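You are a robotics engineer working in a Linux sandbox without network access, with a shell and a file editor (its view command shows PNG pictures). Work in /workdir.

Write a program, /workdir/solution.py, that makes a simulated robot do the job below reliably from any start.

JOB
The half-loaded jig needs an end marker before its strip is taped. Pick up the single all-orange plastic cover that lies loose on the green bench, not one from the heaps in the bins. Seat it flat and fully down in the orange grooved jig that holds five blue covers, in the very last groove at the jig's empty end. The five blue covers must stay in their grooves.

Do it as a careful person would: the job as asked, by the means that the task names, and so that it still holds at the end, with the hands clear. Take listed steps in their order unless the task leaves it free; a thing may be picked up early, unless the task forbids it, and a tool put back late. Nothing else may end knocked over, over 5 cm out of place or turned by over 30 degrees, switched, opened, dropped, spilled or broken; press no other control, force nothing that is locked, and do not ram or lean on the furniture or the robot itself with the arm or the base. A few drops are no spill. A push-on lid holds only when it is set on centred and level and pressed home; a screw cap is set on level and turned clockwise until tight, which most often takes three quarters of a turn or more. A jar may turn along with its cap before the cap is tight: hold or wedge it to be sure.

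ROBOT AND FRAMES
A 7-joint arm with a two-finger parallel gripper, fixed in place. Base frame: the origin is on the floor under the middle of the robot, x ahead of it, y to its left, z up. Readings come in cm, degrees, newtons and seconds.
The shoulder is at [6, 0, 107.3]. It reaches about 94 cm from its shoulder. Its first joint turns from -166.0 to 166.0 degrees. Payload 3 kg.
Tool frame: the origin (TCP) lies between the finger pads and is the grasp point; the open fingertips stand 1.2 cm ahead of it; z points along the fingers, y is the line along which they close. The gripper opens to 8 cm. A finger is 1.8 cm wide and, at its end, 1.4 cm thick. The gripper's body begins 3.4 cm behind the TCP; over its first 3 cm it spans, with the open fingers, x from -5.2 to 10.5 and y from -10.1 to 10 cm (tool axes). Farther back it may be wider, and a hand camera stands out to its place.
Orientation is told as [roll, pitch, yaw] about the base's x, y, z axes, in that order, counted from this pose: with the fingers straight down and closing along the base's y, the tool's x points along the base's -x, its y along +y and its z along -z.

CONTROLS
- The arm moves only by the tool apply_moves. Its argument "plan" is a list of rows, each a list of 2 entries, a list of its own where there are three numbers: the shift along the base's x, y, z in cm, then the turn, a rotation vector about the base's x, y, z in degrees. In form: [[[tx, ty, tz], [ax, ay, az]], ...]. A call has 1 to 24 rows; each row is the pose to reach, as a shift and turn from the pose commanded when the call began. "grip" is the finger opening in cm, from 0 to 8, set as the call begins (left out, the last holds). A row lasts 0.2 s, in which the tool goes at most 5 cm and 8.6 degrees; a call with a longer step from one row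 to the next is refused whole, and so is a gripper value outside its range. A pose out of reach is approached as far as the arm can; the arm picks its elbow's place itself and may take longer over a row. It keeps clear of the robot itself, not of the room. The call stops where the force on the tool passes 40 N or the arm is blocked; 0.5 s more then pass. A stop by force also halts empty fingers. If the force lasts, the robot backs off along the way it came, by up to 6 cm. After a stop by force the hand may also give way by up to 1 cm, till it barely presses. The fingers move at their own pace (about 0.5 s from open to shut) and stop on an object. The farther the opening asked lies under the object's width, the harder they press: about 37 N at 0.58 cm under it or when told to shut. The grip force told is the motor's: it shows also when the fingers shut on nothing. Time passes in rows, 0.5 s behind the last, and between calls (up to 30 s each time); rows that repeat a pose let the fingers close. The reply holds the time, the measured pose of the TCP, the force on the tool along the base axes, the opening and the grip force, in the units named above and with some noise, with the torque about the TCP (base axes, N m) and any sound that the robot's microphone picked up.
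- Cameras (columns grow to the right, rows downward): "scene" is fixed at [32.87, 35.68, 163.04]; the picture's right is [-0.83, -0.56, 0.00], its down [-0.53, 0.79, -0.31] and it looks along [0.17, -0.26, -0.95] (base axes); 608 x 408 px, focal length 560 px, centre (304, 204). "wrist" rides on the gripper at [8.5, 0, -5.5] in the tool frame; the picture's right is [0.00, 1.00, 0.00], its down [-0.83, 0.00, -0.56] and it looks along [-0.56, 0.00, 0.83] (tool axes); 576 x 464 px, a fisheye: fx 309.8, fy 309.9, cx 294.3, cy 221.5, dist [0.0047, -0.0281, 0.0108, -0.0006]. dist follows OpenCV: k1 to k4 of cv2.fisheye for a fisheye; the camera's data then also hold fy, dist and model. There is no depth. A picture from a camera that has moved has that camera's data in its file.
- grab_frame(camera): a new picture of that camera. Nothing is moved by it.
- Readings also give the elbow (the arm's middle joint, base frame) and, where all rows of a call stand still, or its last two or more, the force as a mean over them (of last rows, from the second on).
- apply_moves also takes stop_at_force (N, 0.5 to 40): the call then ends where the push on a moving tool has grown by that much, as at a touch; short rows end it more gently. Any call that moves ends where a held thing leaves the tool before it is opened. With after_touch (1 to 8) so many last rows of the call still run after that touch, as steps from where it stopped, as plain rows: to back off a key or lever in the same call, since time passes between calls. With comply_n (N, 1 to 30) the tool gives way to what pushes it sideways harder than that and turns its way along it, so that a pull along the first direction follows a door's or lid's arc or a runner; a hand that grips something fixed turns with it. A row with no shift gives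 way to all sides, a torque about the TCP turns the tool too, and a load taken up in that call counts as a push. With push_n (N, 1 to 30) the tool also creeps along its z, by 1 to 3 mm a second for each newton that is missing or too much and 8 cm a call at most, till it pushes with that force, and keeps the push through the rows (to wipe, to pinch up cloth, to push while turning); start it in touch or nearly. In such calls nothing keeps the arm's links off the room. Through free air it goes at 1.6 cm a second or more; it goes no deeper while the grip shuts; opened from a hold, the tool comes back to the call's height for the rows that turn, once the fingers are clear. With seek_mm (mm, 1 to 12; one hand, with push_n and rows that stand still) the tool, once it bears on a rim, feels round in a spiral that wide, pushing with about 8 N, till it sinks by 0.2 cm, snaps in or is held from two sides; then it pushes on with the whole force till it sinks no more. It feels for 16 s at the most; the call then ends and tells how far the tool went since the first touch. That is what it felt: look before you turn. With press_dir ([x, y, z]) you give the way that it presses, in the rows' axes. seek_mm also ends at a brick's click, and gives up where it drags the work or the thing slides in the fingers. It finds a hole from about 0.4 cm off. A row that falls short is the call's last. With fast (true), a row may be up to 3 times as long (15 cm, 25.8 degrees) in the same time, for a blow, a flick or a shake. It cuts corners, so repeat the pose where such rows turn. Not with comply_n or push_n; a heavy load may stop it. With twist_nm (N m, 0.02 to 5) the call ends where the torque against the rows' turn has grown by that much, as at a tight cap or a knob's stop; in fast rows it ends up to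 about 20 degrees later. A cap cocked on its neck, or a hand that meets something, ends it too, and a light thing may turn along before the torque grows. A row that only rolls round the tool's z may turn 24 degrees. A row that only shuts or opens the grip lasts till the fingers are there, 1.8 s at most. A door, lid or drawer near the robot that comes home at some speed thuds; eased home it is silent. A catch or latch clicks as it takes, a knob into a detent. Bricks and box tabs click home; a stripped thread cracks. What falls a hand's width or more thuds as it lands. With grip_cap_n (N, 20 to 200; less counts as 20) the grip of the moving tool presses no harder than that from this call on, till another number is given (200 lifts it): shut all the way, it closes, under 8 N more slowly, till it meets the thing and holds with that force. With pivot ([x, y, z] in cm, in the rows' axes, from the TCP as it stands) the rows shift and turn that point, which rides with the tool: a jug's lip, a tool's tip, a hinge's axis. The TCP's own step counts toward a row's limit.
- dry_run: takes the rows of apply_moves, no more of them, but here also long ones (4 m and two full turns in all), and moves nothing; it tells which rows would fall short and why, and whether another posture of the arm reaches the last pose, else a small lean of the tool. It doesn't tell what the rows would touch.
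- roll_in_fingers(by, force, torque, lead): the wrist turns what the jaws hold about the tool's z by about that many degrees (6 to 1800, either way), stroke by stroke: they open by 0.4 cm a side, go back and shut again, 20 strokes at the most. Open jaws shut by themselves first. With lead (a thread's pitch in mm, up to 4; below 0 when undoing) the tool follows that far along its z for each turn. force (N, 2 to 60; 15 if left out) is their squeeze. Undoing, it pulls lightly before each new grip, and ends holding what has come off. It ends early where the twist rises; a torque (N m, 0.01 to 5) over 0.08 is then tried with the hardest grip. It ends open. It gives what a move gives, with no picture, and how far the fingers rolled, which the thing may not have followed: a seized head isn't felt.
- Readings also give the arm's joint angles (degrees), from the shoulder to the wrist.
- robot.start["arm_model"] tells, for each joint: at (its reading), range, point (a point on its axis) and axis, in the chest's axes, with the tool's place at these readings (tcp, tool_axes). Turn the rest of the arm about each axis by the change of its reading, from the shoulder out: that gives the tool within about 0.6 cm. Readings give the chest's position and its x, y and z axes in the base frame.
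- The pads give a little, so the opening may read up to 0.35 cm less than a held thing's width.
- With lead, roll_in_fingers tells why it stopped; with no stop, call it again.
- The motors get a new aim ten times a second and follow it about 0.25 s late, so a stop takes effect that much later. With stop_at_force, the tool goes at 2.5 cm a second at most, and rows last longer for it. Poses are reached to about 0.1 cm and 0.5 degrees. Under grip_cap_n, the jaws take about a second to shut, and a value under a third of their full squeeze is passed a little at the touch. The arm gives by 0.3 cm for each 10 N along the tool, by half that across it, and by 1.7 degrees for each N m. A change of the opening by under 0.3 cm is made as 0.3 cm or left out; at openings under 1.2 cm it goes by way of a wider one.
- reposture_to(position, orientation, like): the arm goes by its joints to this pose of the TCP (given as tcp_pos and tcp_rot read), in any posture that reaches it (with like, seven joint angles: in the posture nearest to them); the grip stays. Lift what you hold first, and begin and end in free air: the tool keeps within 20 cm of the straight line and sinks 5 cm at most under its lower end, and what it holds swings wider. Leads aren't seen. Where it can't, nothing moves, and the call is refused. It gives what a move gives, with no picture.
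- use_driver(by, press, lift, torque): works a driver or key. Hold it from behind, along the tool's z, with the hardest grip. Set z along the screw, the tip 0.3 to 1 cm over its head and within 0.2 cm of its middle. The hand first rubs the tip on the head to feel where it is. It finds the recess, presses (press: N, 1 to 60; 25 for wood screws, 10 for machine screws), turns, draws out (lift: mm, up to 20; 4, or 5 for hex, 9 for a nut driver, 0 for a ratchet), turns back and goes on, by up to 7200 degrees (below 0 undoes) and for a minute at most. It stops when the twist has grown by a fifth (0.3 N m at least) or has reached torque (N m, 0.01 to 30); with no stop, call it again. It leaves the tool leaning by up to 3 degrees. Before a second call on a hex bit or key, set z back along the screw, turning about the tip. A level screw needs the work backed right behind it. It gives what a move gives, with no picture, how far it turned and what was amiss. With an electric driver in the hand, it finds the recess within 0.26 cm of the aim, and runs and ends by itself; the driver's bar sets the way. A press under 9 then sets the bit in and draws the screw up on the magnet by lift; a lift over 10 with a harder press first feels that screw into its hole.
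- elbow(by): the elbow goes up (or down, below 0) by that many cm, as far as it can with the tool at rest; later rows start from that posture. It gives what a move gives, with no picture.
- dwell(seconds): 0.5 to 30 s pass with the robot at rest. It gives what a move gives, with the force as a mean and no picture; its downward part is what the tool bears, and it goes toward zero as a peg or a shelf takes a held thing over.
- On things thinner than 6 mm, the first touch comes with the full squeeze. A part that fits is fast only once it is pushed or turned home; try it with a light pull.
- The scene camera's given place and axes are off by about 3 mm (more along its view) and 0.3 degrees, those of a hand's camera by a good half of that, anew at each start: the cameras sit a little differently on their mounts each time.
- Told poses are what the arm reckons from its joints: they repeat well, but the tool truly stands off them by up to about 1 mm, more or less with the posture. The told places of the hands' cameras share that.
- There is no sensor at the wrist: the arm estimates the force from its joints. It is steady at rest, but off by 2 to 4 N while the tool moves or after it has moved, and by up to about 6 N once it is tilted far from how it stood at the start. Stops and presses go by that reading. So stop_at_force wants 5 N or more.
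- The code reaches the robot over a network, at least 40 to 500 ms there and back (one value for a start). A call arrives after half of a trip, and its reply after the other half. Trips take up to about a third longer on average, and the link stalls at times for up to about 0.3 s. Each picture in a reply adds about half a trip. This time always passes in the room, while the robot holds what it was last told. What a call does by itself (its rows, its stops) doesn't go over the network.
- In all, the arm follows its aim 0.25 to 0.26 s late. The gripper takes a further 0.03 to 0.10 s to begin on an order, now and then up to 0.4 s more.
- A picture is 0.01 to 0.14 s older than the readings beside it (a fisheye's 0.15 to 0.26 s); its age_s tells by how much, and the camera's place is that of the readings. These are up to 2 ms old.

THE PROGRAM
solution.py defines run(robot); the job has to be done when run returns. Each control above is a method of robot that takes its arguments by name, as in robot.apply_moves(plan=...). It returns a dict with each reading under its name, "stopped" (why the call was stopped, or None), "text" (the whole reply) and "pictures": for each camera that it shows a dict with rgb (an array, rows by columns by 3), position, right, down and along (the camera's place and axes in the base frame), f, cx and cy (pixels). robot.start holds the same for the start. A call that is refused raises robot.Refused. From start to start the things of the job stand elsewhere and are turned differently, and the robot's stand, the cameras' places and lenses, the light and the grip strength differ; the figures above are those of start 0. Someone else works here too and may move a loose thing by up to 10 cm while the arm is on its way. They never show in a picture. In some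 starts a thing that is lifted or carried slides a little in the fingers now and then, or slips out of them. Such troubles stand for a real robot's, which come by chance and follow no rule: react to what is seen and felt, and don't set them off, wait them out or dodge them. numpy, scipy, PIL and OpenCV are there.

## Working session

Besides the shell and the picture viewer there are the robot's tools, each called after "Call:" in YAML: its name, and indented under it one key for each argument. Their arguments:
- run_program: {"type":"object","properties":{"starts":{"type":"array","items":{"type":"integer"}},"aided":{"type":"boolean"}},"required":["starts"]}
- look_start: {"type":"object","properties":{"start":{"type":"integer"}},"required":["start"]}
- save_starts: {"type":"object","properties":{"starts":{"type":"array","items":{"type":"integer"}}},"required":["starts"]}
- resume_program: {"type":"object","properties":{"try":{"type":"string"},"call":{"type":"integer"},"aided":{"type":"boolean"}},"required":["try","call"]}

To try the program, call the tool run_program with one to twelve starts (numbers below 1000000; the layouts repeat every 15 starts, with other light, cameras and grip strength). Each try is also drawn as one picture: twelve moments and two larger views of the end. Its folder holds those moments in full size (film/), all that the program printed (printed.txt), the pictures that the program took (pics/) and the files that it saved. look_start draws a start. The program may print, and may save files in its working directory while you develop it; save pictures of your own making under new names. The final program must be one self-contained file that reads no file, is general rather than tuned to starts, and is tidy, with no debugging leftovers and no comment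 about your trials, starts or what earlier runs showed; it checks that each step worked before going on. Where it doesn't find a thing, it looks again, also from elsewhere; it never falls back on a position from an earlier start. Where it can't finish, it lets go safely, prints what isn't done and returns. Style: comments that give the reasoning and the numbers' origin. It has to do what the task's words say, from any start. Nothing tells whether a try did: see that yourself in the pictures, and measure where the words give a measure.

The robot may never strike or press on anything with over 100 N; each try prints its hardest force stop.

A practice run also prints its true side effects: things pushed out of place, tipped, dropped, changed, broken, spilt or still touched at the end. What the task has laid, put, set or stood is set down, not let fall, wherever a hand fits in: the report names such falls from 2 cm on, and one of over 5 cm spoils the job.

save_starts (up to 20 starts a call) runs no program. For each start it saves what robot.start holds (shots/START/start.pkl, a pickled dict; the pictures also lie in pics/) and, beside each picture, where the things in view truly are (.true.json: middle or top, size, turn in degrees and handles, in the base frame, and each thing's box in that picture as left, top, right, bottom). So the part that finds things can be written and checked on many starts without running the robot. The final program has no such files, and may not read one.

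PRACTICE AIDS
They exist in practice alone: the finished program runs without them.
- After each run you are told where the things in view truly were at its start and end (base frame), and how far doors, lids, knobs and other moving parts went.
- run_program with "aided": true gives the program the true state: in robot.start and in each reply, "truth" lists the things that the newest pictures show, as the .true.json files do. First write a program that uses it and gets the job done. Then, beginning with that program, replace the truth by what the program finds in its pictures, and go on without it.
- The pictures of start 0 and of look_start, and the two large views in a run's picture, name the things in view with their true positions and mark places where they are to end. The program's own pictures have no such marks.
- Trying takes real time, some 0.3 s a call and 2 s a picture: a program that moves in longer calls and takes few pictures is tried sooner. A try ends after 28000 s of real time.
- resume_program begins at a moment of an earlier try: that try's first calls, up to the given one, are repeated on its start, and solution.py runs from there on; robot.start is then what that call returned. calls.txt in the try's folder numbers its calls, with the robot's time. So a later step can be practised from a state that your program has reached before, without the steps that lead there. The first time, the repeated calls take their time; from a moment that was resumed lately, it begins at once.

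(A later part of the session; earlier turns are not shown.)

```bash
cd /workdir; ls; ls src dev; wc -l src/*.py; cat src/10_head.py src/20_vision.py
```

```text
__pycache__
dev
pics
runs
shots
solution.py
src
start0
dev:
base.py
e1.py
e2.py
e3.py
e4.py
geo.py
lib.py
m_scene_0.png
m_scene_8.png
m_wrist_0.png
m_wrist_8.png
mk.sh
mont.py
o.png
o1.png
old_job_width.py
quiet.py
r1.py
r2.py
r3.py
r4.py
r5.py
r6.py
shim.py
show.sh
t1.py
t2.py
t3.py
t4.py
v1.py
v2.py
v3.py
v4.py

src:
10_head.py
20_vision.py
30_hand.py
40_job.py
   34 src/10_head.py
  358 src/20_vision.py
   93 src/30_hand.py
  176 src/40_job.py
  661 total
"""Seat the loose orange cover in the last groove of the half-loaded jig.

The jig and the cover are found by colour and size in top views made from the
camera pictures. The cover is pinched across its width and carried low. Over the
jig, cover and groove are measured in one and the same wrist picture, so that the
camera's mounting error cancels. Every height that matters is felt by a light touch.

Units: cm, degrees, newtons. A yaw is a turn about the base's z.
"""
from dataclasses import dataclass
from functools import cached_property

import cv2
import numpy as np
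from scipy.optimize import least_squares
from scipy.spatial.transform import Rotation

# The parts and the workplace, as measured.
BENCH_Z = 76.0          # nominal; refined from the jig's apparent size and by touch
COVER_L, COVER_W, COVER_H = 6.2, 1.3, 0.5
COVER_RIM = 0.38        # flat on top and boat-shaped below: widest this far above its keel
JIG_L, JIG_W, JIG_H = 16.8, 7.2, 1.6
GROOVE_L, GROOVE_DEPTH, PITCH = 6.9, 0.3, 1.48
GROOVES = (np.arange(10) - 4.5) * PITCH   # along the jig, from the blue end to the empty one
BIN_H = 7.5

# The hand, from its data sheet.
TIP = 1.2               # the fingertips stand this far ahead of the TCP
FINGER_W, FINGER_T = 1.8, 1.4
BODY_BACK = 3.4         # the gripper's body begins this far behind the TCP
CAMERA_BACK = 8.5       # the wrist camera's distance from the fingers' axis
SHOULDER = np.array([6.0, 0.0])


# ---------------------------------------------------------------- geometry

def heading(yaw):
    return np.array([np.cos(np.radians(yaw)), np.sin(np.radians(yaw))])


def wrap(angle, period=360.0):
    return (angle + period / 2) % period - period / 2


def lattice(x0, x1, y0, y1, step):
    """Points that fill a rectangle, its border included."""
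    xs = np.linspace(x0, x1, max(2, round((x1 - x0) / step) + 1))
    ys = np.linspace(y0, y1, max(2, round((y1 - y0) / step) + 1))
    return np.stack(np.meshgrid(xs, ys), -1).reshape(-1, 2)


@dataclass
class Pose:
    """A thing's middle, the height of its outline, and where its long axis points.

    The jig's axis points to its empty end. A slope above 0 lifts the end that the
    axis points to.
    """
    x: float
    y: float
    z: float
    yaw: float
    slope: float = 0.0

    @property
    def xy(self):
        return np.array([self.x, self.y])

    def world(self, local):
        """Base-frame points for points (along, across) in the thing's own plane."""
        local = np.asarray(local, float)
        along, across = local[..., :1], local[..., 1:]
        rise = np.radians(self.slope)
        xy = self.xy + along * np.cos(rise) * heading(self.yaw) + across * heading(self.yaw + 90)
        return np.concatenate([xy, self.z + along * np.sin(rise)], -1)

    def local(self, points):
        offset = np.asarray(points, float)[..., :2] - self.xy
        return np.stack([offset @ heading(self.yaw), offset @ heading(self.yaw + 90)], -1)


def box_distance(pose, length, width, points):
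    """Distance of points from a rectangle, below 0 inside it."""
    out = np.abs(pose.local(points)) - [length / 2, width / 2]
    return np.linalg.norm(np.maximum(out, 0), axis=-1) + np.minimum(out.max(-1), 0)


def jig_outline():
    """Points and outward normals on the long sides and the four ears of the jig's top.

    The notches between the ears are left out: a cover beside one would pass for its edge.
    """
    rows = []
    for side in (-1, 1):
        rows += [(x, side * JIG_W / 2, 0, side) for x in np.linspace(-7.8, 7.8, 40)]
        for ear in (-1, 1):
            rows += [(side * JIG_L / 2, ear * y, side, 0) for y in np.linspace(2.35, 3.15, 9)]
    return np.array(rows, float)


def cover_outline():
    """Points and outward normals on the cover's rim: two straights, two half circles."""
    radius, straight = COVER_W / 2, (COVER_L - COVER_W) / 2
    rows = []
    for side in (-1, 1):
        rows += [(x, side * radius, 0, side) for x in np.linspace(-straight, straight, 25)]
        for angle in np.linspace(-70, 70, 15):
            nx, ny = heading(angle)
            rows.append((side * (straight + radius * nx), radius * ny, side * nx, ny))
    return np.array(rows, float)


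JIG_OUTLINE, COVER_OUTLINE = jig_outline(), cover_outline()


# ---------------------------------------------------------------- pictures

def white_balance(picture):
    """Channel gains that make the picture's dull parts (floor, arm, fingers) grey."""
    rgb = cv2.blur(np.asarray(picture["rgb"], np.float32)[..., :3], (5, 5)).reshape(-1, 3)
    high, low = rgb.max(1), rgb.min(1)
    dull = rgb[(high - low < 0.35 * high) & (high > 50) & (high < 235)]
    if len(dull) < 2000:
        return np.ones(3, np.float32)
    return np.median(dull.mean(1, keepdims=True) / dull, axis=0)


class View:
    """One picture: its camera model and its colour classes."""

    def __init__(self, picture, gains):
        self.cam = picture
        self.position = np.array(picture["position"], float)
        self.axes = np.array([picture["right"], picture["down"], picture["along"]], float)
        self.rgb = np.asarray(picture["rgb"], np.float32)[..., :3] * gains
        self.r, self.g, self.b = cv2.split(cv2.GaussianBlur(self.rgb, (0, 0), 0.7))

    def project(self, points):
        x, y, z = np.moveaxis((np.asarray(points, float) - self.position) @ self.axes.T, -1, 0)
        radius = np.hypot(x, y) + 1e-9
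        if self.cam.get("model") == "fisheye":
            angle = np.arctan2(radius, z)
            bend = sum(k * angle ** (2 * i + 2) for i, k in enumerate(self.cam["dist"]))
            scale = np.where(angle < 1.4, angle * (1 + bend), 9.0) / radius
        else:
            scale = 1 / np.maximum(z, 1e-3)
        return np.stack([self.cam["cx"] + self.cam["f"] * scale * x,
                         self.cam["cy"] + self.cam.get("fy", self.cam["f"]) * scale * y], -1)

    def sample(self, image, points):
        """An image's values at a 2-D array of base-frame points; 0 outside the picture."""
        pixels = self.project(points).astype(np.float32)
        return cv2.remap(image.astype(np.float32), pixels[..., 0], pixels[..., 1], cv2.INTER_LINEAR)

    # The classes are ratios between channels, so that exposure matters little. Orange is
    # kept wide, since it turns pale yellow where it is overexposed.
    @cached_property
    def orange(self):
        r, g, b = self.r, self.g, self.b
        return (r - b > 0.13 * r + 10) & (r - g > 0.15 * (r - b)) & (g - b > -0.1 * r)

    @cached_property
    def blue(self):
        return (self.b - self.r > 0.2 * self.b + 10) & (self.b - self.g > 0.08 * (self.b - self.r))

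    @cached_property
    def green(self):
        return (self.g - self.r > 0.15 * self.g + 3) & (self.g > self.b)

    @cached_property
    def linear(self):
        """The colours in linear light (display gamma 2.2), where white sheen just adds."""
        return (self.rgb / 255) ** 2.2

    @cached_property
    def warmth(self):
        """High on lit orange; low on the jig's shaded walls, the bench and its glare."""
        r, _, b = cv2.split(self.linear)
        return r - b

    @cached_property
    def hue(self):
        """0 for red, 1 for yellow."""
        r, g, b = cv2.split(cv2.GaussianBlur(self.linear, (0, 0), 1.0))
        return (g - b) / np.maximum(r - b, 1e-4)


class TopView:
    """A square, level patch of the world as a View shows it."""

    def __init__(self, view, centre, z, half, cell):
        self.view, self.cell, self.z = view, cell, z
        self.corner = np.asarray(centre, float)[:2] - half
        ticks = np.arange(0, 2 * half + cell / 2, cell)
        self.xy = self.corner + np.stack(np.meshgrid(ticks, ticks), -1)
        points = np.dstack([self.xy, np.full(self.xy.shape[:2], z)])
        self.pixels = view.project(points).astype(np.float32)

    def warp(self, image):
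        return cv2.remap(image.astype(np.float32), self.pixels, None, cv2.INTER_LINEAR)

    def mask(self, image):
        return self.warp(image) > 0.5

    def at(self, image, points):
        """Values of a top-view image at base-frame points."""
        index = np.rint((points[..., :2] - self.corner) / self.cell).astype(int)
        index = np.clip(index, 0, len(image) - 1)
        return image[index[..., 1], index[..., 0]]

    def disc(self, radius):
        size = 2 * round(radius / self.cell) + 1
        return cv2.getStructuringElement(cv2.MORPH_ELLIPSE, (size, size))

    def grown(self, mask, radius):
        return cv2.dilate(mask.astype(np.uint8), self.disc(radius)) > 0

    def closed(self, mask, radius):
        return cv2.morphologyEx(mask.astype(np.uint8), cv2.MORPH_CLOSE, self.disc(radius)) > 0

    def blobs(self, mask, least, most):
        """The connected parts of a mask with an area (cm2) between these limits."""
        count, labels, stats, _ = cv2.connectedComponentsWithStats(mask.astype(np.uint8))
        areas = stats[:, cv2.CC_STAT_AREA] * self.cell ** 2
        return [labels == i for i in range(1, count) if least <= areas[i] <= most]


def find_edges(view, image, outline, pose, reach):
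    """Where `image` falls off along each normal of an outline, within `reach` of it.

    Gives the indices of the outline points that have such an edge, and its offsets.
    """
    spacing = 0.02
    steps = np.arange(-reach - 0.2, reach + 0.21, spacing)
    rays = pose.world(outline[:, None, :2] + steps[:, None] * outline[:, None, 2:])
    pixels = view.project(rays)
    in_picture = ((pixels > 1) & (pixels < np.array(image.shape[::-1]) - 2)).all((1, 2))
    level = cv2.GaussianBlur(view.sample(image, rays), (0, 0), 2.0, sigmaY=1e-3)
    fall = -np.gradient(level, axis=1)
    margin = round(0.2 / spacing)
    peak = fall[:, margin:-margin].argmax(1) + margin
    rows = np.arange(len(outline))
    inner, outer = level[rows, peak - margin], level[rows, peak + margin]
    # Contrast is judged ray by ray, as the hand's shadow takes up to 9/10 of the light.
    clear = (inner > 0.03 * np.percentile(inner, 80) + 1e-4) & (outer < 0.6 * inner)
    use = np.flatnonzero(in_picture & clear & (peak > margin) & (peak < len(steps) - margin - 1))
    return use, steps[peak[use]]


def fit_outline(view, image, outline, guess, freedom, reaches):
    """Lay an outline on the edges of `image`. Gives the pose and which points met an edge.

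    `freedom` is the prior spread of x, y, z, yaw and slope; `reaches` are the search
    distances of the rounds. A sixth unknown is how many pixels blur has moved all edges out.
    """
    first = np.array([guess.x, guess.y, guess.z, guess.yaw, guess.slope])
    pose, change = guess, np.zeros(6)
    met = np.zeros(len(outline), bool)
    for reach in reaches:
        use, offsets = find_edges(view, image, outline, pose, reach)
        met[:] = False
        if len(use) < 12:
            break
        points, normals = outline[use, :2], outline[use, 2:]
        edges = view.project(pose.world(points + offsets[:, None] * normals))
        here = view.project(pose.world(points))
        tangent = view.project(pose.world(points + normals[:, ::-1] * [0.01, -0.01])) - here
        outward = tangent[:, ::-1] * [1, -1] / np.linalg.norm(tangent, axis=1, keepdims=True)
        outward *= np.sign(((view.project(pose.world(points + 0.01 * normals)) - here) * outward).sum(1))[:, None]

        def misses(change):
            model = view.project(Pose(*(first + change[:5] * freedom)).world(points))
            return ((model - edges) * outward).sum(1) + 0.3 * change[5]

        def residuals(change):
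            miss = misses(change)   # Cauchy-damped from a pixel on, so that strays count little
            return np.concatenate([np.sign(miss) * np.sqrt(np.log1p(miss ** 2)), change])

        change = least_squares(residuals, change, max_nfev=30).x
        pose = Pose(*(first + change[:5] * freedom))
        met[use] = np.abs(misses(change)) < 1.5
    return pose, met


def find_jig(view, centre, bench, half=45.0):
    """The jig with blue covers in one half and bare grooves in the other, or None."""
    top = TopView(view, centre, bench + JIG_H, half, 0.2)
    orange, blue = top.mask(view.orange), top.mask(view.blue)
    blue = top.closed(blue, 0.5)   # bridges the ribs and the glints on the film
    solid = top.closed(orange | blue, 0.3)
    blue_part, bare_part = lattice(-7.0, -0.5, -2.5, 2.5, 0.7), lattice(0.6, 7.2, -3.0, 3.0, 0.7)
    around = JIG_OUTLINE[::3, :2] + 1.6 * JIG_OUTLINE[::3, 2:]
    best, best_score = None, 0.72
    for blob in top.blobs(blue, 22, 60):   # five covers side by side fill 7.2 x 6.2 cm
        for yaw in np.arange(0, 360, 3.0):
            middle = top.xy[blob].mean(0) - GROOVES[2] * heading(yaw)
            pose = Pose(*middle, top.z, yaw)
            score = (top.at(blue, pose.world(blue_part)).mean()
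                     * top.at(orange, pose.world(bare_part)).mean()
                     * (1 - 0.7 * top.at(solid, pose.world(around)).mean()))
            if score > best_score:
                best, best_score = pose, score
    return best and refine_jig(view, best, (1.0, 0.6, 0.3))


def refine_jig(view, guess, reaches, height_freedom=0.2):
    """The jig fitted to the edges of its top face, or None if it is not at the guess."""
    jig, met = fit_outline(view, view.warmth, JIG_OUTLINE, guess,
                           (1, 1, height_freedom, 5, 1e-3), reaches)
    nx, ny = JIG_OUTLINE[met, 2:].T
    # Both long sides and the empty end must be seen, for they fix the last groove.
    if min((ny > 0).sum(), (ny < 0).sum()) < 8 or (nx > 0).sum() < 6:
        return None
    return jig


def groove(jig, index=-1):
    """The pose of a cover that lies fully down in that groove."""
    x, y, z = jig.world([GROOVES[index], 0.0])
    return Pose(x, y, z - GROOVE_DEPTH + COVER_RIM, jig.yaw - 90)


def jig_shadow(top, jig):
    """The part of a top view that the jig hides or fills, its side walls included."""
    eye = top.view.position
    corners = jig.world(np.array([[-1, -1], [-1, 1], [1, 1], [1, -1]]) * [JIG_L / 2 + 0.12, JIG_W / 2 + 0.12])
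    corners = np.vstack([corners, corners - [0, 0, JIG_H]])
    seen = eye + (corners - eye) * ((top.z - eye[2]) / (corners[:, 2:] - eye[2]))
    hull = cv2.convexHull(np.rint((seen[:, :2] - top.corner) / top.cell).astype(np.int32))
    return cv2.fillConvexPoly(np.zeros(top.xy.shape[:2], np.uint8), hull, 1) > 0


def find_cover_on_bench(view, centre, bench, half=45.0):
    """A lone orange bar of the cover's size with bench around it, or None.

    The covers in the bins fail this: they have no green around them.
    """
    top = TopView(view, centre, bench + COVER_RIM, half, 0.15)
    orange, blue, green = top.mask(view.orange), top.mask(view.blue), top.mask(view.green)
    red_level, green_level = top.warp(view.r), top.warp(view.g)
    best, best_misfit = None, 1.0
    for blob in top.blobs(top.closed(orange, 0.15), 4.0, 13.0):   # its outline holds 7.7 cm2
        points = top.xy[blob]
        spread, axes = np.linalg.eigh(np.cov(points.T))
        width, length = np.sqrt(spread * 12) * [1.02, 1.04]   # a bar's sides, for rounded ends
        ring = top.grown(blob, 2.5) & ~top.grown(blob, 0.5)
        # Glare may whiten much of the bench round it, hence only a fifth need be green.
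        if green[ring].mean() < 0.2:
            continue
        # A jig's side wall is an orange bar too, but darker than the bench.
        if np.median(red_level[blob]) < np.median(green_level[ring & green]):
            continue
        clutter = (orange | blue)[ring].mean()
        misfit = np.linalg.norm([(length - COVER_L) / 1.1, (width - COVER_W) / 0.65, clutter / 0.5])
        if misfit < best_misfit:
            yaw = np.degrees(np.arctan2(axes[1, 1], axes[0, 1]))
            best, best_misfit = Pose(*points.mean(0), top.z, yaw), misfit
    return best


def find_bins(view, centre, bench):
    """Convex outlines of the large blue things, taken at the height of a bin's rim."""
    top = TopView(view, centre, bench + BIN_H, 45.0, 0.3)
    # The bins' blue has less green in it than the covers' film.
    deep = view.blue & (view.g - view.r < 0.55 * (view.b - view.r))
    hulls = [cv2.convexHull(top.xy[blob].astype(np.float32)) for blob in top.blobs(top.mask(deep), 25, np.inf)]
    return [hull for hull in hulls if cv2.contourArea(hull) > 90]


def coverness(view, jig):
    """1 where a picture has the cover's colour, 0 on the jig's top and off orange.

    The cover's plastic is redder: its hue is about 0.72 of the jig's in the same light.
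    """
    orange = cv2.GaussianBlur(view.orange.astype(np.float32), (0, 0), 0.8)
    if jig is None:
        return orange
    bare = jig.world(lattice(0.6, 7.2, -3.3, 3.3, 0.3))[None]
    seen = view.sample(view.orange, bare) > 0.99
    if seen.sum() < 30:
        return orange
    jig_hue = np.percentile(view.sample(view.hue, bare)[seen], 60)
    return orange * np.clip((0.93 - view.hue / jig_hue) / 0.2, 0, 1)


def fit_cover(view, image, guess, freedom, reaches, outline=COVER_OUTLINE):
    """The cover fitted to its rim, or None if too little of the rim is where it should be."""
    cover, met = fit_outline(view, image, outline, guess, freedom, reaches)
    inside = view.sample(image, cover.world(lattice(-2.4, 2.4, -0.3, 0.3, 0.2))[None])
    return cover if met.mean() > 0.55 and inside.mean() > 0.5 else None
```

```bash
cd /workdir; cat src/30_hand.py src/40_job.py; cat dev/mk.sh dev/show.sh dev/v1.py dev/lib.py dev/geo.py; ls dev/*shim* ; cat dev/*shim*
```

```text
# ---------------------------------------------------------------- the arm

class Hand:
    """Moves in absolute poses, light touches, the grip and the cameras."""

    def __init__(self, robot):
        self.robot = robot
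        self.state = robot.start
        self.roll_range = robot.start["arm_model"]["range"][6]
        self.gains = {name: white_balance(picture) for name, picture in robot.start["pictures"].items()}
        # Rows count from the commanded pose, so that is kept here, with the yaw unwrapped.
        self.position = np.array(self.state["tcp_pos"], float)
        self.angles = np.array(self.state["tcp_rot"], float)

    @property
    def yaw(self):
        return self.angles[2]

    @property
    def measured(self):
        return np.array(self.state["tcp_pos"], float)

    @property
    def opening(self):
        return self.state["width"]

    def look(self, camera="wrist"):
        picture = self.robot.grab_frame(camera=camera)["pictures"][camera]
        return View(picture, self.gains[camera])

    def reachable_yaw(self, xy, yaw):
        """This yaw give or take full turns, as the last joint can hold it at xy; or None.

        With the fingers down, that joint reads the arm's bearing less the yaw.
        """
        def bearing(point):
            return np.degrees(np.arctan2(*(point[:2] - SHOULDER)[::-1]))

        joint = self.state["joint angles"][6] + wrap(bearing(xy) - bearing(self.position))
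        nearest = self.yaw + wrap(yaw - self.yaw)
        for option in (nearest, nearest - 360, nearest + 360):
            if self.roll_range[0] + 20 < joint - (option - self.yaw) < self.roll_range[1] - 20:
                return option
        return None

    def move(self, position, yaw=None, pitch=0.0, step=4.0, **options):
        """Go there on a straight line, `step` cm to a row. False if the call was stopped."""
        start = np.concatenate([self.position, self.angles])
        goal = np.concatenate([position, [0.0, pitch, self.yaw if yaw is None else yaw]])
        span = goal - start
        # The limits are 5 cm and 8.6 degrees to a row, and 24 rows to a call.
        count = int(np.ceil(max(np.linalg.norm(span[:3]) / step, np.linalg.norm(span[3:]) / 7.5, 1)))
        poses = [start + span * (i + 1) / count for i in range(count)]
        poses.append(goal)   # a row at rest, so that a picture taken next is sharp and current
        for first in range(0, len(poses), 22):
            chunk = poses[first:first + 22]
            back = Rotation.from_euler("xyz", self.angles, degrees=True).inv()
            plan = [[(pose[:3] - self.position).tolist(),
                     (Rotation.from_euler("xyz", pose[3:], degrees=True) * back).as_rotvec(degrees=True).tolist()]
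                    for pose in chunk]
            self.state = self.robot.apply_moves(plan=plan, **options)
            if self.state["stopped"]:
                self.adopt_stop(span[:3])
                return False
            self.position, self.angles = chunk[-1][:3], chunk[-1][3:]
        return True

    def adopt_stop(self, way):
        """After a stop the commanded pose is the measured one, or its foot on the rows' line."""
        if "row's line" in self.state["stopped"] and way.any():
            self.position = self.position + way * ((self.measured - self.position) @ way) / (way @ way)
        else:
            self.position = self.measured
        turn = np.array(self.state["tcp_rot"], float)
        self.angles = self.angles + wrap(turn - self.angles)

    def to_height(self, z, **options):
        return self.move(np.append(self.position[:2], z), pitch=self.angles[1], **options)

    def feel_down(self, lowest):
        """Sink at 3 mm/s until something is touched. Gives the TCP's height there, or None."""
        # 6 N lies just above the 2 to 4 N by which the force reading errs in motion.
        if self.to_height(lowest, step=0.06, stop_at_force=6.0):
            return None
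        return self.measured[2]

    def grip(self, opening):
        """Set the fingers and give them the 0.5 s stroke and up to 0.5 s of delay."""
        self.state = self.robot.apply_moves(plan=[[[0, 0, 0], [0, 0, 0]]] * 4, grip=opening)
        if self.state["stopped"]:
            self.adopt_stop(np.zeros(3))


# ---------------------------------------------------------------- the job

CARRY_H = 4.0
HOVER_H = 11.0
SEARCH_H = 25.0
OPEN = 7.6


class Unfinished(Exception):
    """The job cannot go on."""


class Job:
    def __init__(self, robot):
        self.hand = Hand(robot)
        self.bench = BENCH_Z
        self.jig = self.cover = None
        self.bins = []

    def at(self, xy, height):
        return np.append(xy, self.bench + TIP + height)

    def rise(self, height):
        if self.hand.position[2] < self.bench + TIP + height - 0.1:
            self.hand.to_height(self.bench + TIP + height)

    def survey(self):
        hand = self.hand
        self.cover = None
        scene = hand.look("scene")
        centre = scene.position + scene.axes[2] * (self.bench - scene.position[2]) / scene.axes[2][2]
        self.bins = self.bins or find_bins(scene, centre, self.bench)
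        for offset in [None, (0, 0), (-8, 18), (-8, -18)]:
            if offset is not None:
                self.rise(HOVER_H)
                middle = self.jig.xy if self.jig else centre[:2]
                hand.move(self.at(middle + offset, SEARCH_H))
                scene = hand.look("scene")
            jig = None
            for camera in ("scene", "wrist"):
                view = scene if camera == "scene" else hand.look()
                jig = jig or find_jig(view, centre, self.bench)
                self.cover = self.cover or find_cover_on_bench(view, centre, self.bench)
                self.jig = jig or self.jig
                if self.jig and self.cover:
                    return
        raise Unfinished("not found")

    def bin_room(self, xy, yaw):
        body = Pose(*xy, 0, yaw).world(np.vstack([lattice(-3.2, 3.2, -10, 10, 1.0), lattice(-10.5, 5.2, -4, 4, 1.0)]))
        return min([-cv2.pointPolygonTest(hull, (float(x), float(y)), True) for hull in self.bins for x, y, _ in body], default=99)

    def choose_yaw(self, xy, axis):
        options = [self.hand.reachable_yaw(xy, axis + turn) for turn in (0, 180)]
        return max((yaw for yaw in options if yaw is not None),
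                   key=lambda yaw: min(self.bin_room(xy, yaw), 3) - abs(wrap(yaw - self.jig.yaw)) / 400)

    def sight_cover(self, reaches):
        view = self.hand.look()
        guess = Pose(*self.cover.xy, self.bench + COVER_RIM, self.cover.yaw)
        cover = fit_cover(view, coverness(view, None), guess, (1, 1, 0.05, 8, 1e-3), reaches)
        if cover is None:
            guess = find_cover_on_bench(view, guess.xy, self.bench, 16.0)
            cover = guess and fit_cover(view, coverness(view, None), guess, (1, 1, 0.05, 8, 1e-3), reaches)
        log('   cover', cover)
        self.cover = cover
        return cover

    def pick(self):
        hand = self.hand
        for _ in range(4):
            self.rise(HOVER_H)
            yaw = self.choose_yaw(self.cover.xy, self.cover.yaw + 90)
            log('   room', self.bin_room(self.cover.xy, yaw), box_distance(self.jig, JIG_L, JIG_W, self.cover.world([[-3.1, 0], [3.1, 0]])))
            hand.move(self.at(self.cover.xy, HOVER_H), yaw, grip=OPEN)
            for height in (CARRY_H, 0.8, None):
                if not self.sight_cover((1.0, 0.5, 0.3)):
                    return False
                off = Pose(*hand.position, hand.yaw).local(self.cover.xy)
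                turn = wrap(self.cover.yaw + 90 - hand.yaw, 180)
                if np.linalg.norm(off) > 1.5 or abs(turn) > 20:
                    log('MOVED')
                    break
                if height is None:
                    hand.move(np.append(self.cover.xy, hand.position[2]), hand.yaw + turn)
                    touch = hand.feel_down(self.bench + TIP - 0.6)
                    if touch is None or touch > self.bench + TIP + 0.35:
                        break
                    self.bench = touch - TIP
                    if not self.sight_cover((0.5, 0.3)):
                        return False
                    if np.linalg.norm(Pose(*hand.position, hand.yaw).local(self.cover.xy)) > 1.0:
                        log('MOVED')
                        break
                    hand.grip(0)
                    if not self.holds():
                        log('MISSED')
                        hand.grip(OPEN)
                        break
                    return hand.to_height(self.bench + TIP + CARRY_H, step=1.0) and self.holds()
                if not hand.move(self.at(self.cover.xy, height), hand.yaw + turn, stop_at_force=10):
                    break
        return False

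    def holds(self):
        return 5.5 < self.hand.opening < 6.5

    def place(self):
        hand = self.hand
        hand.look()
        stage = self.jig.world([GROOVES[-1] + 1.0, 0])[:2]
        yaw = hand.reachable_yaw(stage, self.jig.yaw)
        log('   room', self.bin_room(groove(self.jig).xy, yaw))
        if not hand.move(self.at(stage, CARRY_H), yaw, step=1.5) or not self.holds():
            return False
        view = hand.look()
        jig = refine_jig(view, self.jig, (1.0, 0.6, 0.3, 0.2))
        log('   jig', jig)
        if jig is None:
            raise Unfinished("jig lost")
        self.jig = jig
        lift = jig.z - self.bench - JIG_H
        guess = Pose(*hand.measured + [0, 0, COVER_RIM - TIP + lift], hand.yaw + 90)
        held = fit_cover(view, coverness(view, None), guess, (0.5, 0.5, 0.15, 8, 3), (0.9, 0.5, 0.3, 0.2))
        log('   held', held)
        if held is None:
            raise Unfinished("held lost")
        offset = Pose(*hand.position, hand.yaw).local(held.xy)
        log('   offset', offset)
        goal = groove(jig)
        turn = wrap(goal.yaw - held.yaw, 180)
        xy = Pose(*goal.xy, 0, hand.yaw + turn).world(-offset)[:2]
        if not (hand.move(self.at(xy, CARRY_H), hand.yaw + turn, step=1.0)
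                and hand.move(self.at(xy, JIG_H + 0.6), step=1.0) and self.holds()):
            return False
        hand.look()
        touch = hand.feel_down(self.bench + JIG_H + TIP - 0.4)
        if touch is None or not self.holds():
            return False
        hand.look()
        hand.grip(7.0)
        hand.to_height(self.bench + TIP + CARRY_H, step=1.0)
        hand.look()
        hand.grip(0)
        hand.move(self.at(goal.xy, JIG_H + 0.9), step=1.0)
        top = hand.feel_down(self.bench + JIG_H + TIP - 0.3)
        log('   PRESS', touch - self.bench - TIP, top - touch)
        hand.to_height(self.bench + TIP + CARRY_H, step=1.0)
        hand.grip(8)
        view = hand.look()
        jig = refine_jig(view, self.jig, (0.6, 0.3, 0.2))
        seated = jig and fit_cover(view, coverness(view, jig), groove(jig), (1, 1, 0.03, 5, 1e-3), (0.6, 0.3, 0.2))
        log('   FINAL', jig, seated and groove(jig).local(seated.xy))
        return True

    def do(self):
        for _ in range(4):
            self.survey()
            log('survey', self.jig, self.cover, len(self.bins))
            if self.pick() and self.place():
                self.hand.move(self.at(self.jig.world([3, 0])[:2], HOVER_H))
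                self.hand.look()
                return
            log('RETRY')
            self.hand.look()
            self.hand.grip(8)
            self.rise(HOVER_H)
            self.hand.look()


def run(robot):
    job = Job(robot)
    try:
        job.do()
    except (Unfinished, robot.Refused) as why:
        print("Not done:", why)
#!/bin/bash
# dev build: src + shim (+ optional extra)
cd /workdir
{ cat src/*.py; cat dev/shim.py; echo "_run=run"; echo "def run(robot): _run(Spy(robot))"; for f in "$@"; do cat $f; done; } > solution.py
python -m py_compile solution.py && echo ok
#!/bin/bash
sed -E -e 's/np.float64//g' -e 's/([0-9]+\.[0-9]{2})[0-9]+(e-[0-9]+)?/\1/g' -e 's/ \{\}//; s/ +\[\]$//' -e "s/'stop_at_force'/saf/; s/stopped in row/row/; s/the force on the tool changed by as much/touch/" "$@"
from lib import *
import sys
ims=[]
for n in sys.argv[1:]:
    if 'start' in n: d=n;continue
    r=pickle.load(open(f'../runs/{d}/f{int(n):03d}.pkl','rb'));p=list(r['pictures'].values())[0]
    im=np.zeros((464,608,3),np.uint8);a=p['rgb'][...,:3];im[:a.shape[0],:a.shape[1]]=a
    cv2.putText(im,d[4:]+' '+n,(5,25),0,.8,(255,255,255),2);ims.append(im)
geo.grid(ims,3 if len(ims)>4 else 2,'o.png')
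import glob
exec(''.join(open(f).read() for f in sorted(glob.glob('/workdir/src/*.py'))))
import geo,pickle,json,time
def overlay(v,poses,scale=1,crop=None):
    im=v.rgb.astype(np.uint8).copy()
    if scale!=1: im=cv2.resize(im,None,fx=scale,fy=scale,interpolation=cv2.INTER_CUBIC)
    for p,o in poses:
        if p is None: continue
        for u in (v.project(p.world(o[:,:2]))+.5)*scale-.5:
            cv2.circle(im,(int(round(u[0])),int(round(u[1]))),1 if scale>1 else 0,(255,255,0),-1)
    if crop is not None:
        x,y,w,h=[int(k*scale) for k in crop]
        im=np.pad(im,((h,h),(w,w),(0,0)))[y+h-h//2:y+h-h//2+h,x+w-w//2:x+w-w//2+w]
    return im
def classes(v):
    im=np.zeros(v.rgb.shape,np.uint8)+60
    im[v.green]=(0,150,0);im[v.orange]=(255,140,0);im[v.blue]=(0,100,255);return im
def SV(i,cam):
    p=geo.start(i)['pictures'][cam]; return View(p,white_balance(p))
import pickle,json,numpy as np,cv2,glob,os
from PIL import Image
def project(c,P):
    d=np.asarray(P,float)-np.array(c['position'])
    x=d@np.array(c['right']);y=d@np.array(c['down']);z=d@np.array(c['along'])
    if c.get('model')=='fisheye':
        r=np.hypot(x,y)+1e-12;t=np.arctan2(r,z);k=c['dist']
        td=t*(1+k[0]*t**2+k[1]*t**4+k[2]*t**6+k[3]*t**8)
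        return np.stack([c['cx']+c['f']*td*x/r,c['cy']+c['fy']*td*y/r],-1)
    return np.stack([c['cx']+c['f']*x/z,c['cy']+c['f']*y/z],-1)
def rect(c,ctr,yaw,z,w,h,s):
    u=(np.arange(int(w*s))+.5)/s-w/2;v=h/2-(np.arange(int(h*s))+.5)/s
    U,V=np.meshgrid(u,v);a=np.radians(yaw)
    P=np.stack([ctr[0]+U*np.cos(a)-V*np.sin(a),ctr[1]+U*np.sin(a)+V*np.cos(a),U*0+z],-1)
    m=project(c,P).astype(np.float32)
    return cv2.remap(c['rgb'],m[...,0],m[...,1],cv2.INTER_CUBIC)
def start(i): return pickle.load(open(f'/workdir/shots/{i}/start.pkl','rb'))
def truth(i):
    T={}
    for cam in ['scene','wrist']:
        for t in json.load(open(f'/workdir/shots/{i}/pics/000_{cam}.true.json'))['things']:
            if t['name']!='plastic cover': T[t['name']]=t
    return T
def load(png):
    c=json.load(open(png[:-4]+'.json'));c['rgb']=np.array(Image.open(png).convert('RGB'))
    for k in ['position','right','down','along']: c[k]=np.array(c[k])
    return c
def grid(ims,n,path):
    ims=list(ims)
    while len(ims)%n: ims.append(ims[0]*0)
    Image.fromarray(np.vstack([np.hstack(ims[j:j+n]) for j in range(0,len(ims),n)])).save(path)
dev/shim.py

# ---- dev shim
import builtins, pickle
_L=open('log.txt','w')
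def log(*a): builtins.print(*a,file=_L,flush=True)
class Spy:
    def __init__(s,r): s.r=r;s.start=r.start;s.Refused=r.Refused;s.n=0;s.truth={};s.note(r.start)
    def note(s,r):
        for t in r.get('truth',[]) or []:
            if t['name']!='plastic cover': s.truth[t['name'].split()[0]+(t['name'][-1] if 'jig number' in t['name'] else '')]=t
        s.fresh=any(t['name'].startswith('filmless') for t in r.get('truth',[]) or [])
    def tr(s):
        c=s.truth.get('filmless');g=s.truth.get('tenth')
        if not c or not g: return ''
        G=Pose(*g['top'],g['yaw']);l=G.local(c['centre'])
        return 'T%s %s y%d t%d z%s rel(%.1f,%.1f)'%('' if s.fresh else '(old)',c['centre'],c['yaw'],c['tilt'],c['foot_top_z'],*l)
    def __getattr__(s,n):
        f=getattr(s.r,n)
        def call(**k):
            r=f(**k);s.n+=1
            if n=='grab_frame':
                s.note(r);pickle.dump(r,open('f%03d.pkl'%s.n,'wb'));log('  [%d] look'%s.n,k['camera'],s.tr())
            elif 'tcp_pos' in r:
                log('  [%d] t=%.0f'%(s.n,r['clock']),r['tcp_pos'],r['tcp_rot'],'F',r['contact_force'],'w',r['width'],r['gripper_force'],{a:b for a,b in k.items() if a!='plan'},(r['stopped'] or '')[:60],[l for l in r['text'].split('\n') if 'sound' in l or 'heard' in l])
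            return r
        return call
```

View /workdir/start0/pics/000_scene.png

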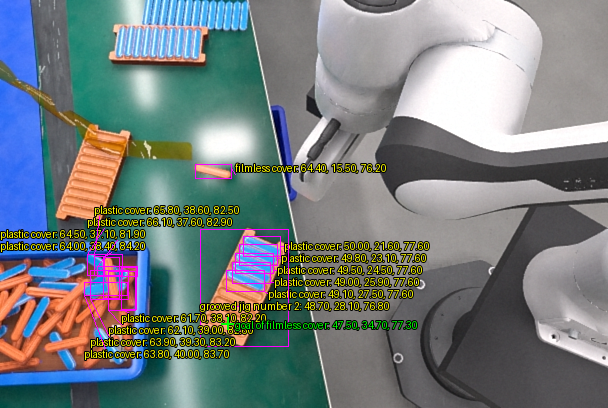

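```bash
cd /workdir; cat dev/e4.py; ls runs; for r in runs/014_*; do echo $r; grep PIC $r/log.txt | tr '\n' ' '; echo; done
```

```text
def run(robot):
    R=Spy(robot);H=Hand(R)
    rng=np.random.default_rng(int(robot.start['pictures']['wrist']['rgb'].sum())%100000)
    def cov(tag=None):
        H.look()
        if tag: log('PIC',R.n,tag)
        return R.truth['filmless']
    H.to_height(100)
    c=R.truth['filmless'];H.move([*c['centre'][:2],101],H.reachable_yaw(np.array(c['centre']),120) or 0);cov()
    g=R.truth['tenth'];gy=10.5 if g['yaw']<30 else 55.5
    def J():
        g=R.truth['grooved2'];return Pose(*g['centre'][:2],77.6,gy+90)
    def align(c,z):
        y=J().yaw+wrap(c['yaw']+90-J().yaw,180)
        y=H.reachable_yaw(np.array(c['centre']),y) or H.reachable_yaw(np.array(c['centre']),y+180)
        return H.move([*c['centre'][:2],z],y)
    def drag(c,p,to):
        H.to_height(max(H.position[2],82));H.grip(0);H.move([*p,82],J().yaw+rng.uniform(-15,15))
        H.to_height(c['foot_top_z'][1]+1.2+.6,stop_at_force=6);z=H.feel_down(77.3)
        if z is None: log('RES drag no touch');return
        H.to_height(z-.15);f=H.state['contact_force'];cov()
        ok=H.move([*(p+to),z-.15],step=.5,stop_at_force=15);H.to_height(82);d=cov()
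        log('RES drag',ok,'z',z,f,'want',np.round(to,1),'got',np.round(np.array(d['centre'])-c['centre'],1),'dyaw',wrap(d['yaw']-c['yaw']),'tilt',c['tilt'],d['tilt'])
    def pick():
        for _ in range(5):
            H.to_height(max(H.position[2],88.2));c=cov();align(c,88.2);H.grip(7.6);c=cov('hover');C=Pose(*c['centre'],c['yaw'])
            align(c,81.5);c2=cov('near')
            if np.linalg.norm(np.array(c2['centre'])-c['centre'])>.5: continue
            foot,top=c['foot_top_z'];j=J()
            room=box_distance(j,JIG_L,JIG_W,C.world(np.vstack([lattice(3.7,5.3,-.9,.9,.5),lattice(-5.3,-3.7,-.9,.9,.5)]))).min()
            if foot<76.2 and (top>76.9 or room<.3):
                pts=C.world([[-2.2,0],[0,0],[2.2,0]])[:,:2];d=box_distance(j,JIG_L,JIG_W,pts);p=pts[d.argmax()]
                n=np.array([box_distance(j,JIG_L,JIG_W,p+e)-d.max() for e in np.eye(2)*.01]);n/=np.linalg.norm(n)
                drag(c,p+n*max(0,1.9-d.max()),n*3);continue
            on=foot>76.9
            if on: H.grip(6.9)
            H.to_height(top+1.4,stop_at_force=6);cov('low');z=H.feel_down(78.7 if on else 76.8);cov('touch')
            H.grip(0);w=H.opening;H.to_height(81.2,step=1);d=cov('held')
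            log('RES pick from',c['foot_top_z'],'t',c['tilt'],np.round(j.local(C.xy),1),round(wrap(c['yaw']-gy,180)),'z',z,'w',w,H.opening,'->',d['foot_top_z'],d['tilt'])
            if H.opening>5.5 and H.opening<6.5: return True
        return False
    if not pick(): return
    for k in range(6):
        j=J();p=j.world([rng.uniform(1,9),rng.uniform(-4.5,1)])
        if k==0: p=j.world([GROOVES[-2],0])
        H.move([p[0],p[1],81.2 if k else 79.5],H.reachable_yaw(p,j.yaw+(rng.uniform(-35,35) if k else 0)),step=2);H.grip(8);cov('dropped')
        H.move([*j.world([4,0])[:2],88.2],j.yaw);cov('jighover');H.to_height(84);cov('jiglow');H.to_height(101);cov('over')
        if not pick(): log('RES GAVE UP');return
002_start0
003_start0
004_start0
004_start1
005_start0
005_start1
005_start2
005_start3
005_start4
005_start7
008_start0
008_start3
009_start0
009_start1
009_start10
009_start11
009_start12
009_start13
009_start14
009_start17
009_start5
009_start6
009_start8
009_start9
010_start0
010_start17
011_start0
011_start1
011_start5
011_start6
012_start0
012_start12
012_start17
012_start18
012_start19
012_start20
012_start21
012_start22
012_start23
012_start24
012_start5
012_start6
013_start0
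014_start0
014_start13
014_start2
014_start3
014_start8
014_start9
runs/014_start0
PIC 8 hover PIC 10 near PIC 12 low PIC 14 touch PIC 17 held PIC 20 dropped PIC 22 jighover PIC 24 jiglow PIC 26 over PIC 31 hover PIC 33 near PIC 36 low PIC 38 touch PIC 41 held PIC 46 hover PIC 48 near PIC 51 low PIC 53 touch PIC 56 held PIC 59 dropped PIC 61 jighover PIC 63 jiglow PIC 65 over PIC 70 hover PIC 72 near PIC 75 low PIC 77 touch PIC 80 held PIC 83 dropped PIC 85 jighover PIC 87 jiglow PIC 89 over PIC 94 hover PIC 96 near PIC 99 low PIC 101 touch PIC 104 held PIC 107 dropped PIC 109 jighover PIC 111 jiglow PIC 113 over PIC 118 hover PIC 120 near PIC 123 low PIC 125 touch PIC 128 held PIC 131 dropped PIC 133 jighover PIC 135 jiglow PIC 137 over PIC 142 hover PIC 144 near PIC 147 low PIC 149 touch PIC 152 held PIC 155 dropped PIC 157 jighover PIC 159 jiglow PIC 161 over PIC 166 hover PIC 168 near PIC 185 hover PIC 187 near PIC 199 hover PIC 201 near PIC 213 hover PIC 215 near PIC 232 hover PIC 234 near 
runs/014_start13
PIC 8 hover PIC 10 near PIC 12 low PIC 14 touch PIC 17 held PIC 20 dropped PIC 22 jighover PIC 24 jiglow PIC 26 over PIC 31 hover PIC 33 near PIC 36 low PIC 38 touch PIC 41 held PIC 44 dropped PIC 46 jighover PIC 48 jiglow PIC 50 over PIC 55 hover PIC 57 near PIC 60 low PIC 62 touch PIC 65 held PIC 68 dropped PIC 70 jighover PIC 72 jiglow PIC 74 over PIC 79 hover PIC 81 near PIC 96 hover PIC 98 near PIC 113 hover PIC 115 near PIC 130 hover PIC 132 near PIC 147 hover PIC 149 near 
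runs/014_start2
PIC 8 hover PIC 10 near PIC 12 low PIC 14 touch PIC 17 held PIC 20 dropped PIC 22 jighover PIC 24 jiglow PIC 26 over PIC 31 hover PIC 33 near PIC 36 low PIC 38 touch PIC 41 held PIC 44 dropped PIC 46 jighover PIC 48 jiglow PIC 50 over PIC 55 hover PIC 57 near PIC 72 hover PIC 74 near PIC 89 hover PIC 91 near PIC 106 hover PIC 108 near PIC 123 hover PIC 125 near 
runs/014_start3
PIC 8 hover PIC 10 near PIC 12 low PIC 14 touch PIC 17 held PIC 20 dropped PIC 22 jighover PIC 24 jiglow PIC 26 over PIC 31 hover PIC 33 near PIC 36 low PIC 38 touch PIC 41 held PIC 44 dropped PIC 46 jighover PIC 48 jiglow PIC 50 over PIC 55 hover PIC 57 near PIC 60 low PIC 62 touch PIC 65 held PIC 68 dropped PIC 70 jighover PIC 72 jiglow PIC 74 over PIC 79 hover PIC 81 near PIC 83 low PIC 85 touch PIC 88 held PIC 93 hover PIC 95 near PIC 97 low PIC 99 touch PIC 102 held PIC 107 hover PIC 109 near PIC 111 low PIC 113 touch PIC 116 held PIC 121 hover PIC 123 near PIC 125 low PIC 127 touch PIC 130 held PIC 135 hover PIC 137 near PIC 139 low PIC 141 touch PIC 144 held 
runs/014_start8
PIC 8 hover PIC 10 near PIC 15 hover PIC 17 near PIC 19 low PIC 21 touch PIC 24 held PIC 27 dropped PIC 29 jighover PIC 31 jiglow PIC 33 over PIC 38 hover PIC 40 near PIC 43 low PIC 45 touch PIC 48 held PIC 51 dropped PIC 53 jighover PIC 55 jiglow PIC 57 over PIC 62 hover PIC 64 near PIC 79 hover PIC 81 near PIC 96 hover PIC 98 near PIC 113 hover PIC 115 near PIC 130 hover PIC 132 near 
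runs/014_start9
PIC 8 hover PIC 10 near PIC 12 low PIC 14 touch PIC 17 held PIC 20 dropped PIC 22 jighover PIC 24 jiglow PIC 26 over PIC 31 hover PIC 33 near PIC 36 low PIC 38 touch PIC 41 held PIC 44 dropped PIC 46 jighover PIC 48 jiglow PIC 50 over PIC 55 hover PIC 57 near PIC 72 hover PIC 74 near PIC 89 hover PIC 91 near PIC 106 hover PIC 108 near PIC 123 hover PIC 125 near 
```

```bash
cd /workdir/dev; python v1.py 014_start0 26 65 161 014_start13 74 014_start2 50 014_start8 57 014_start9 50 014_start3 74 50
```

```text
(no output)
```

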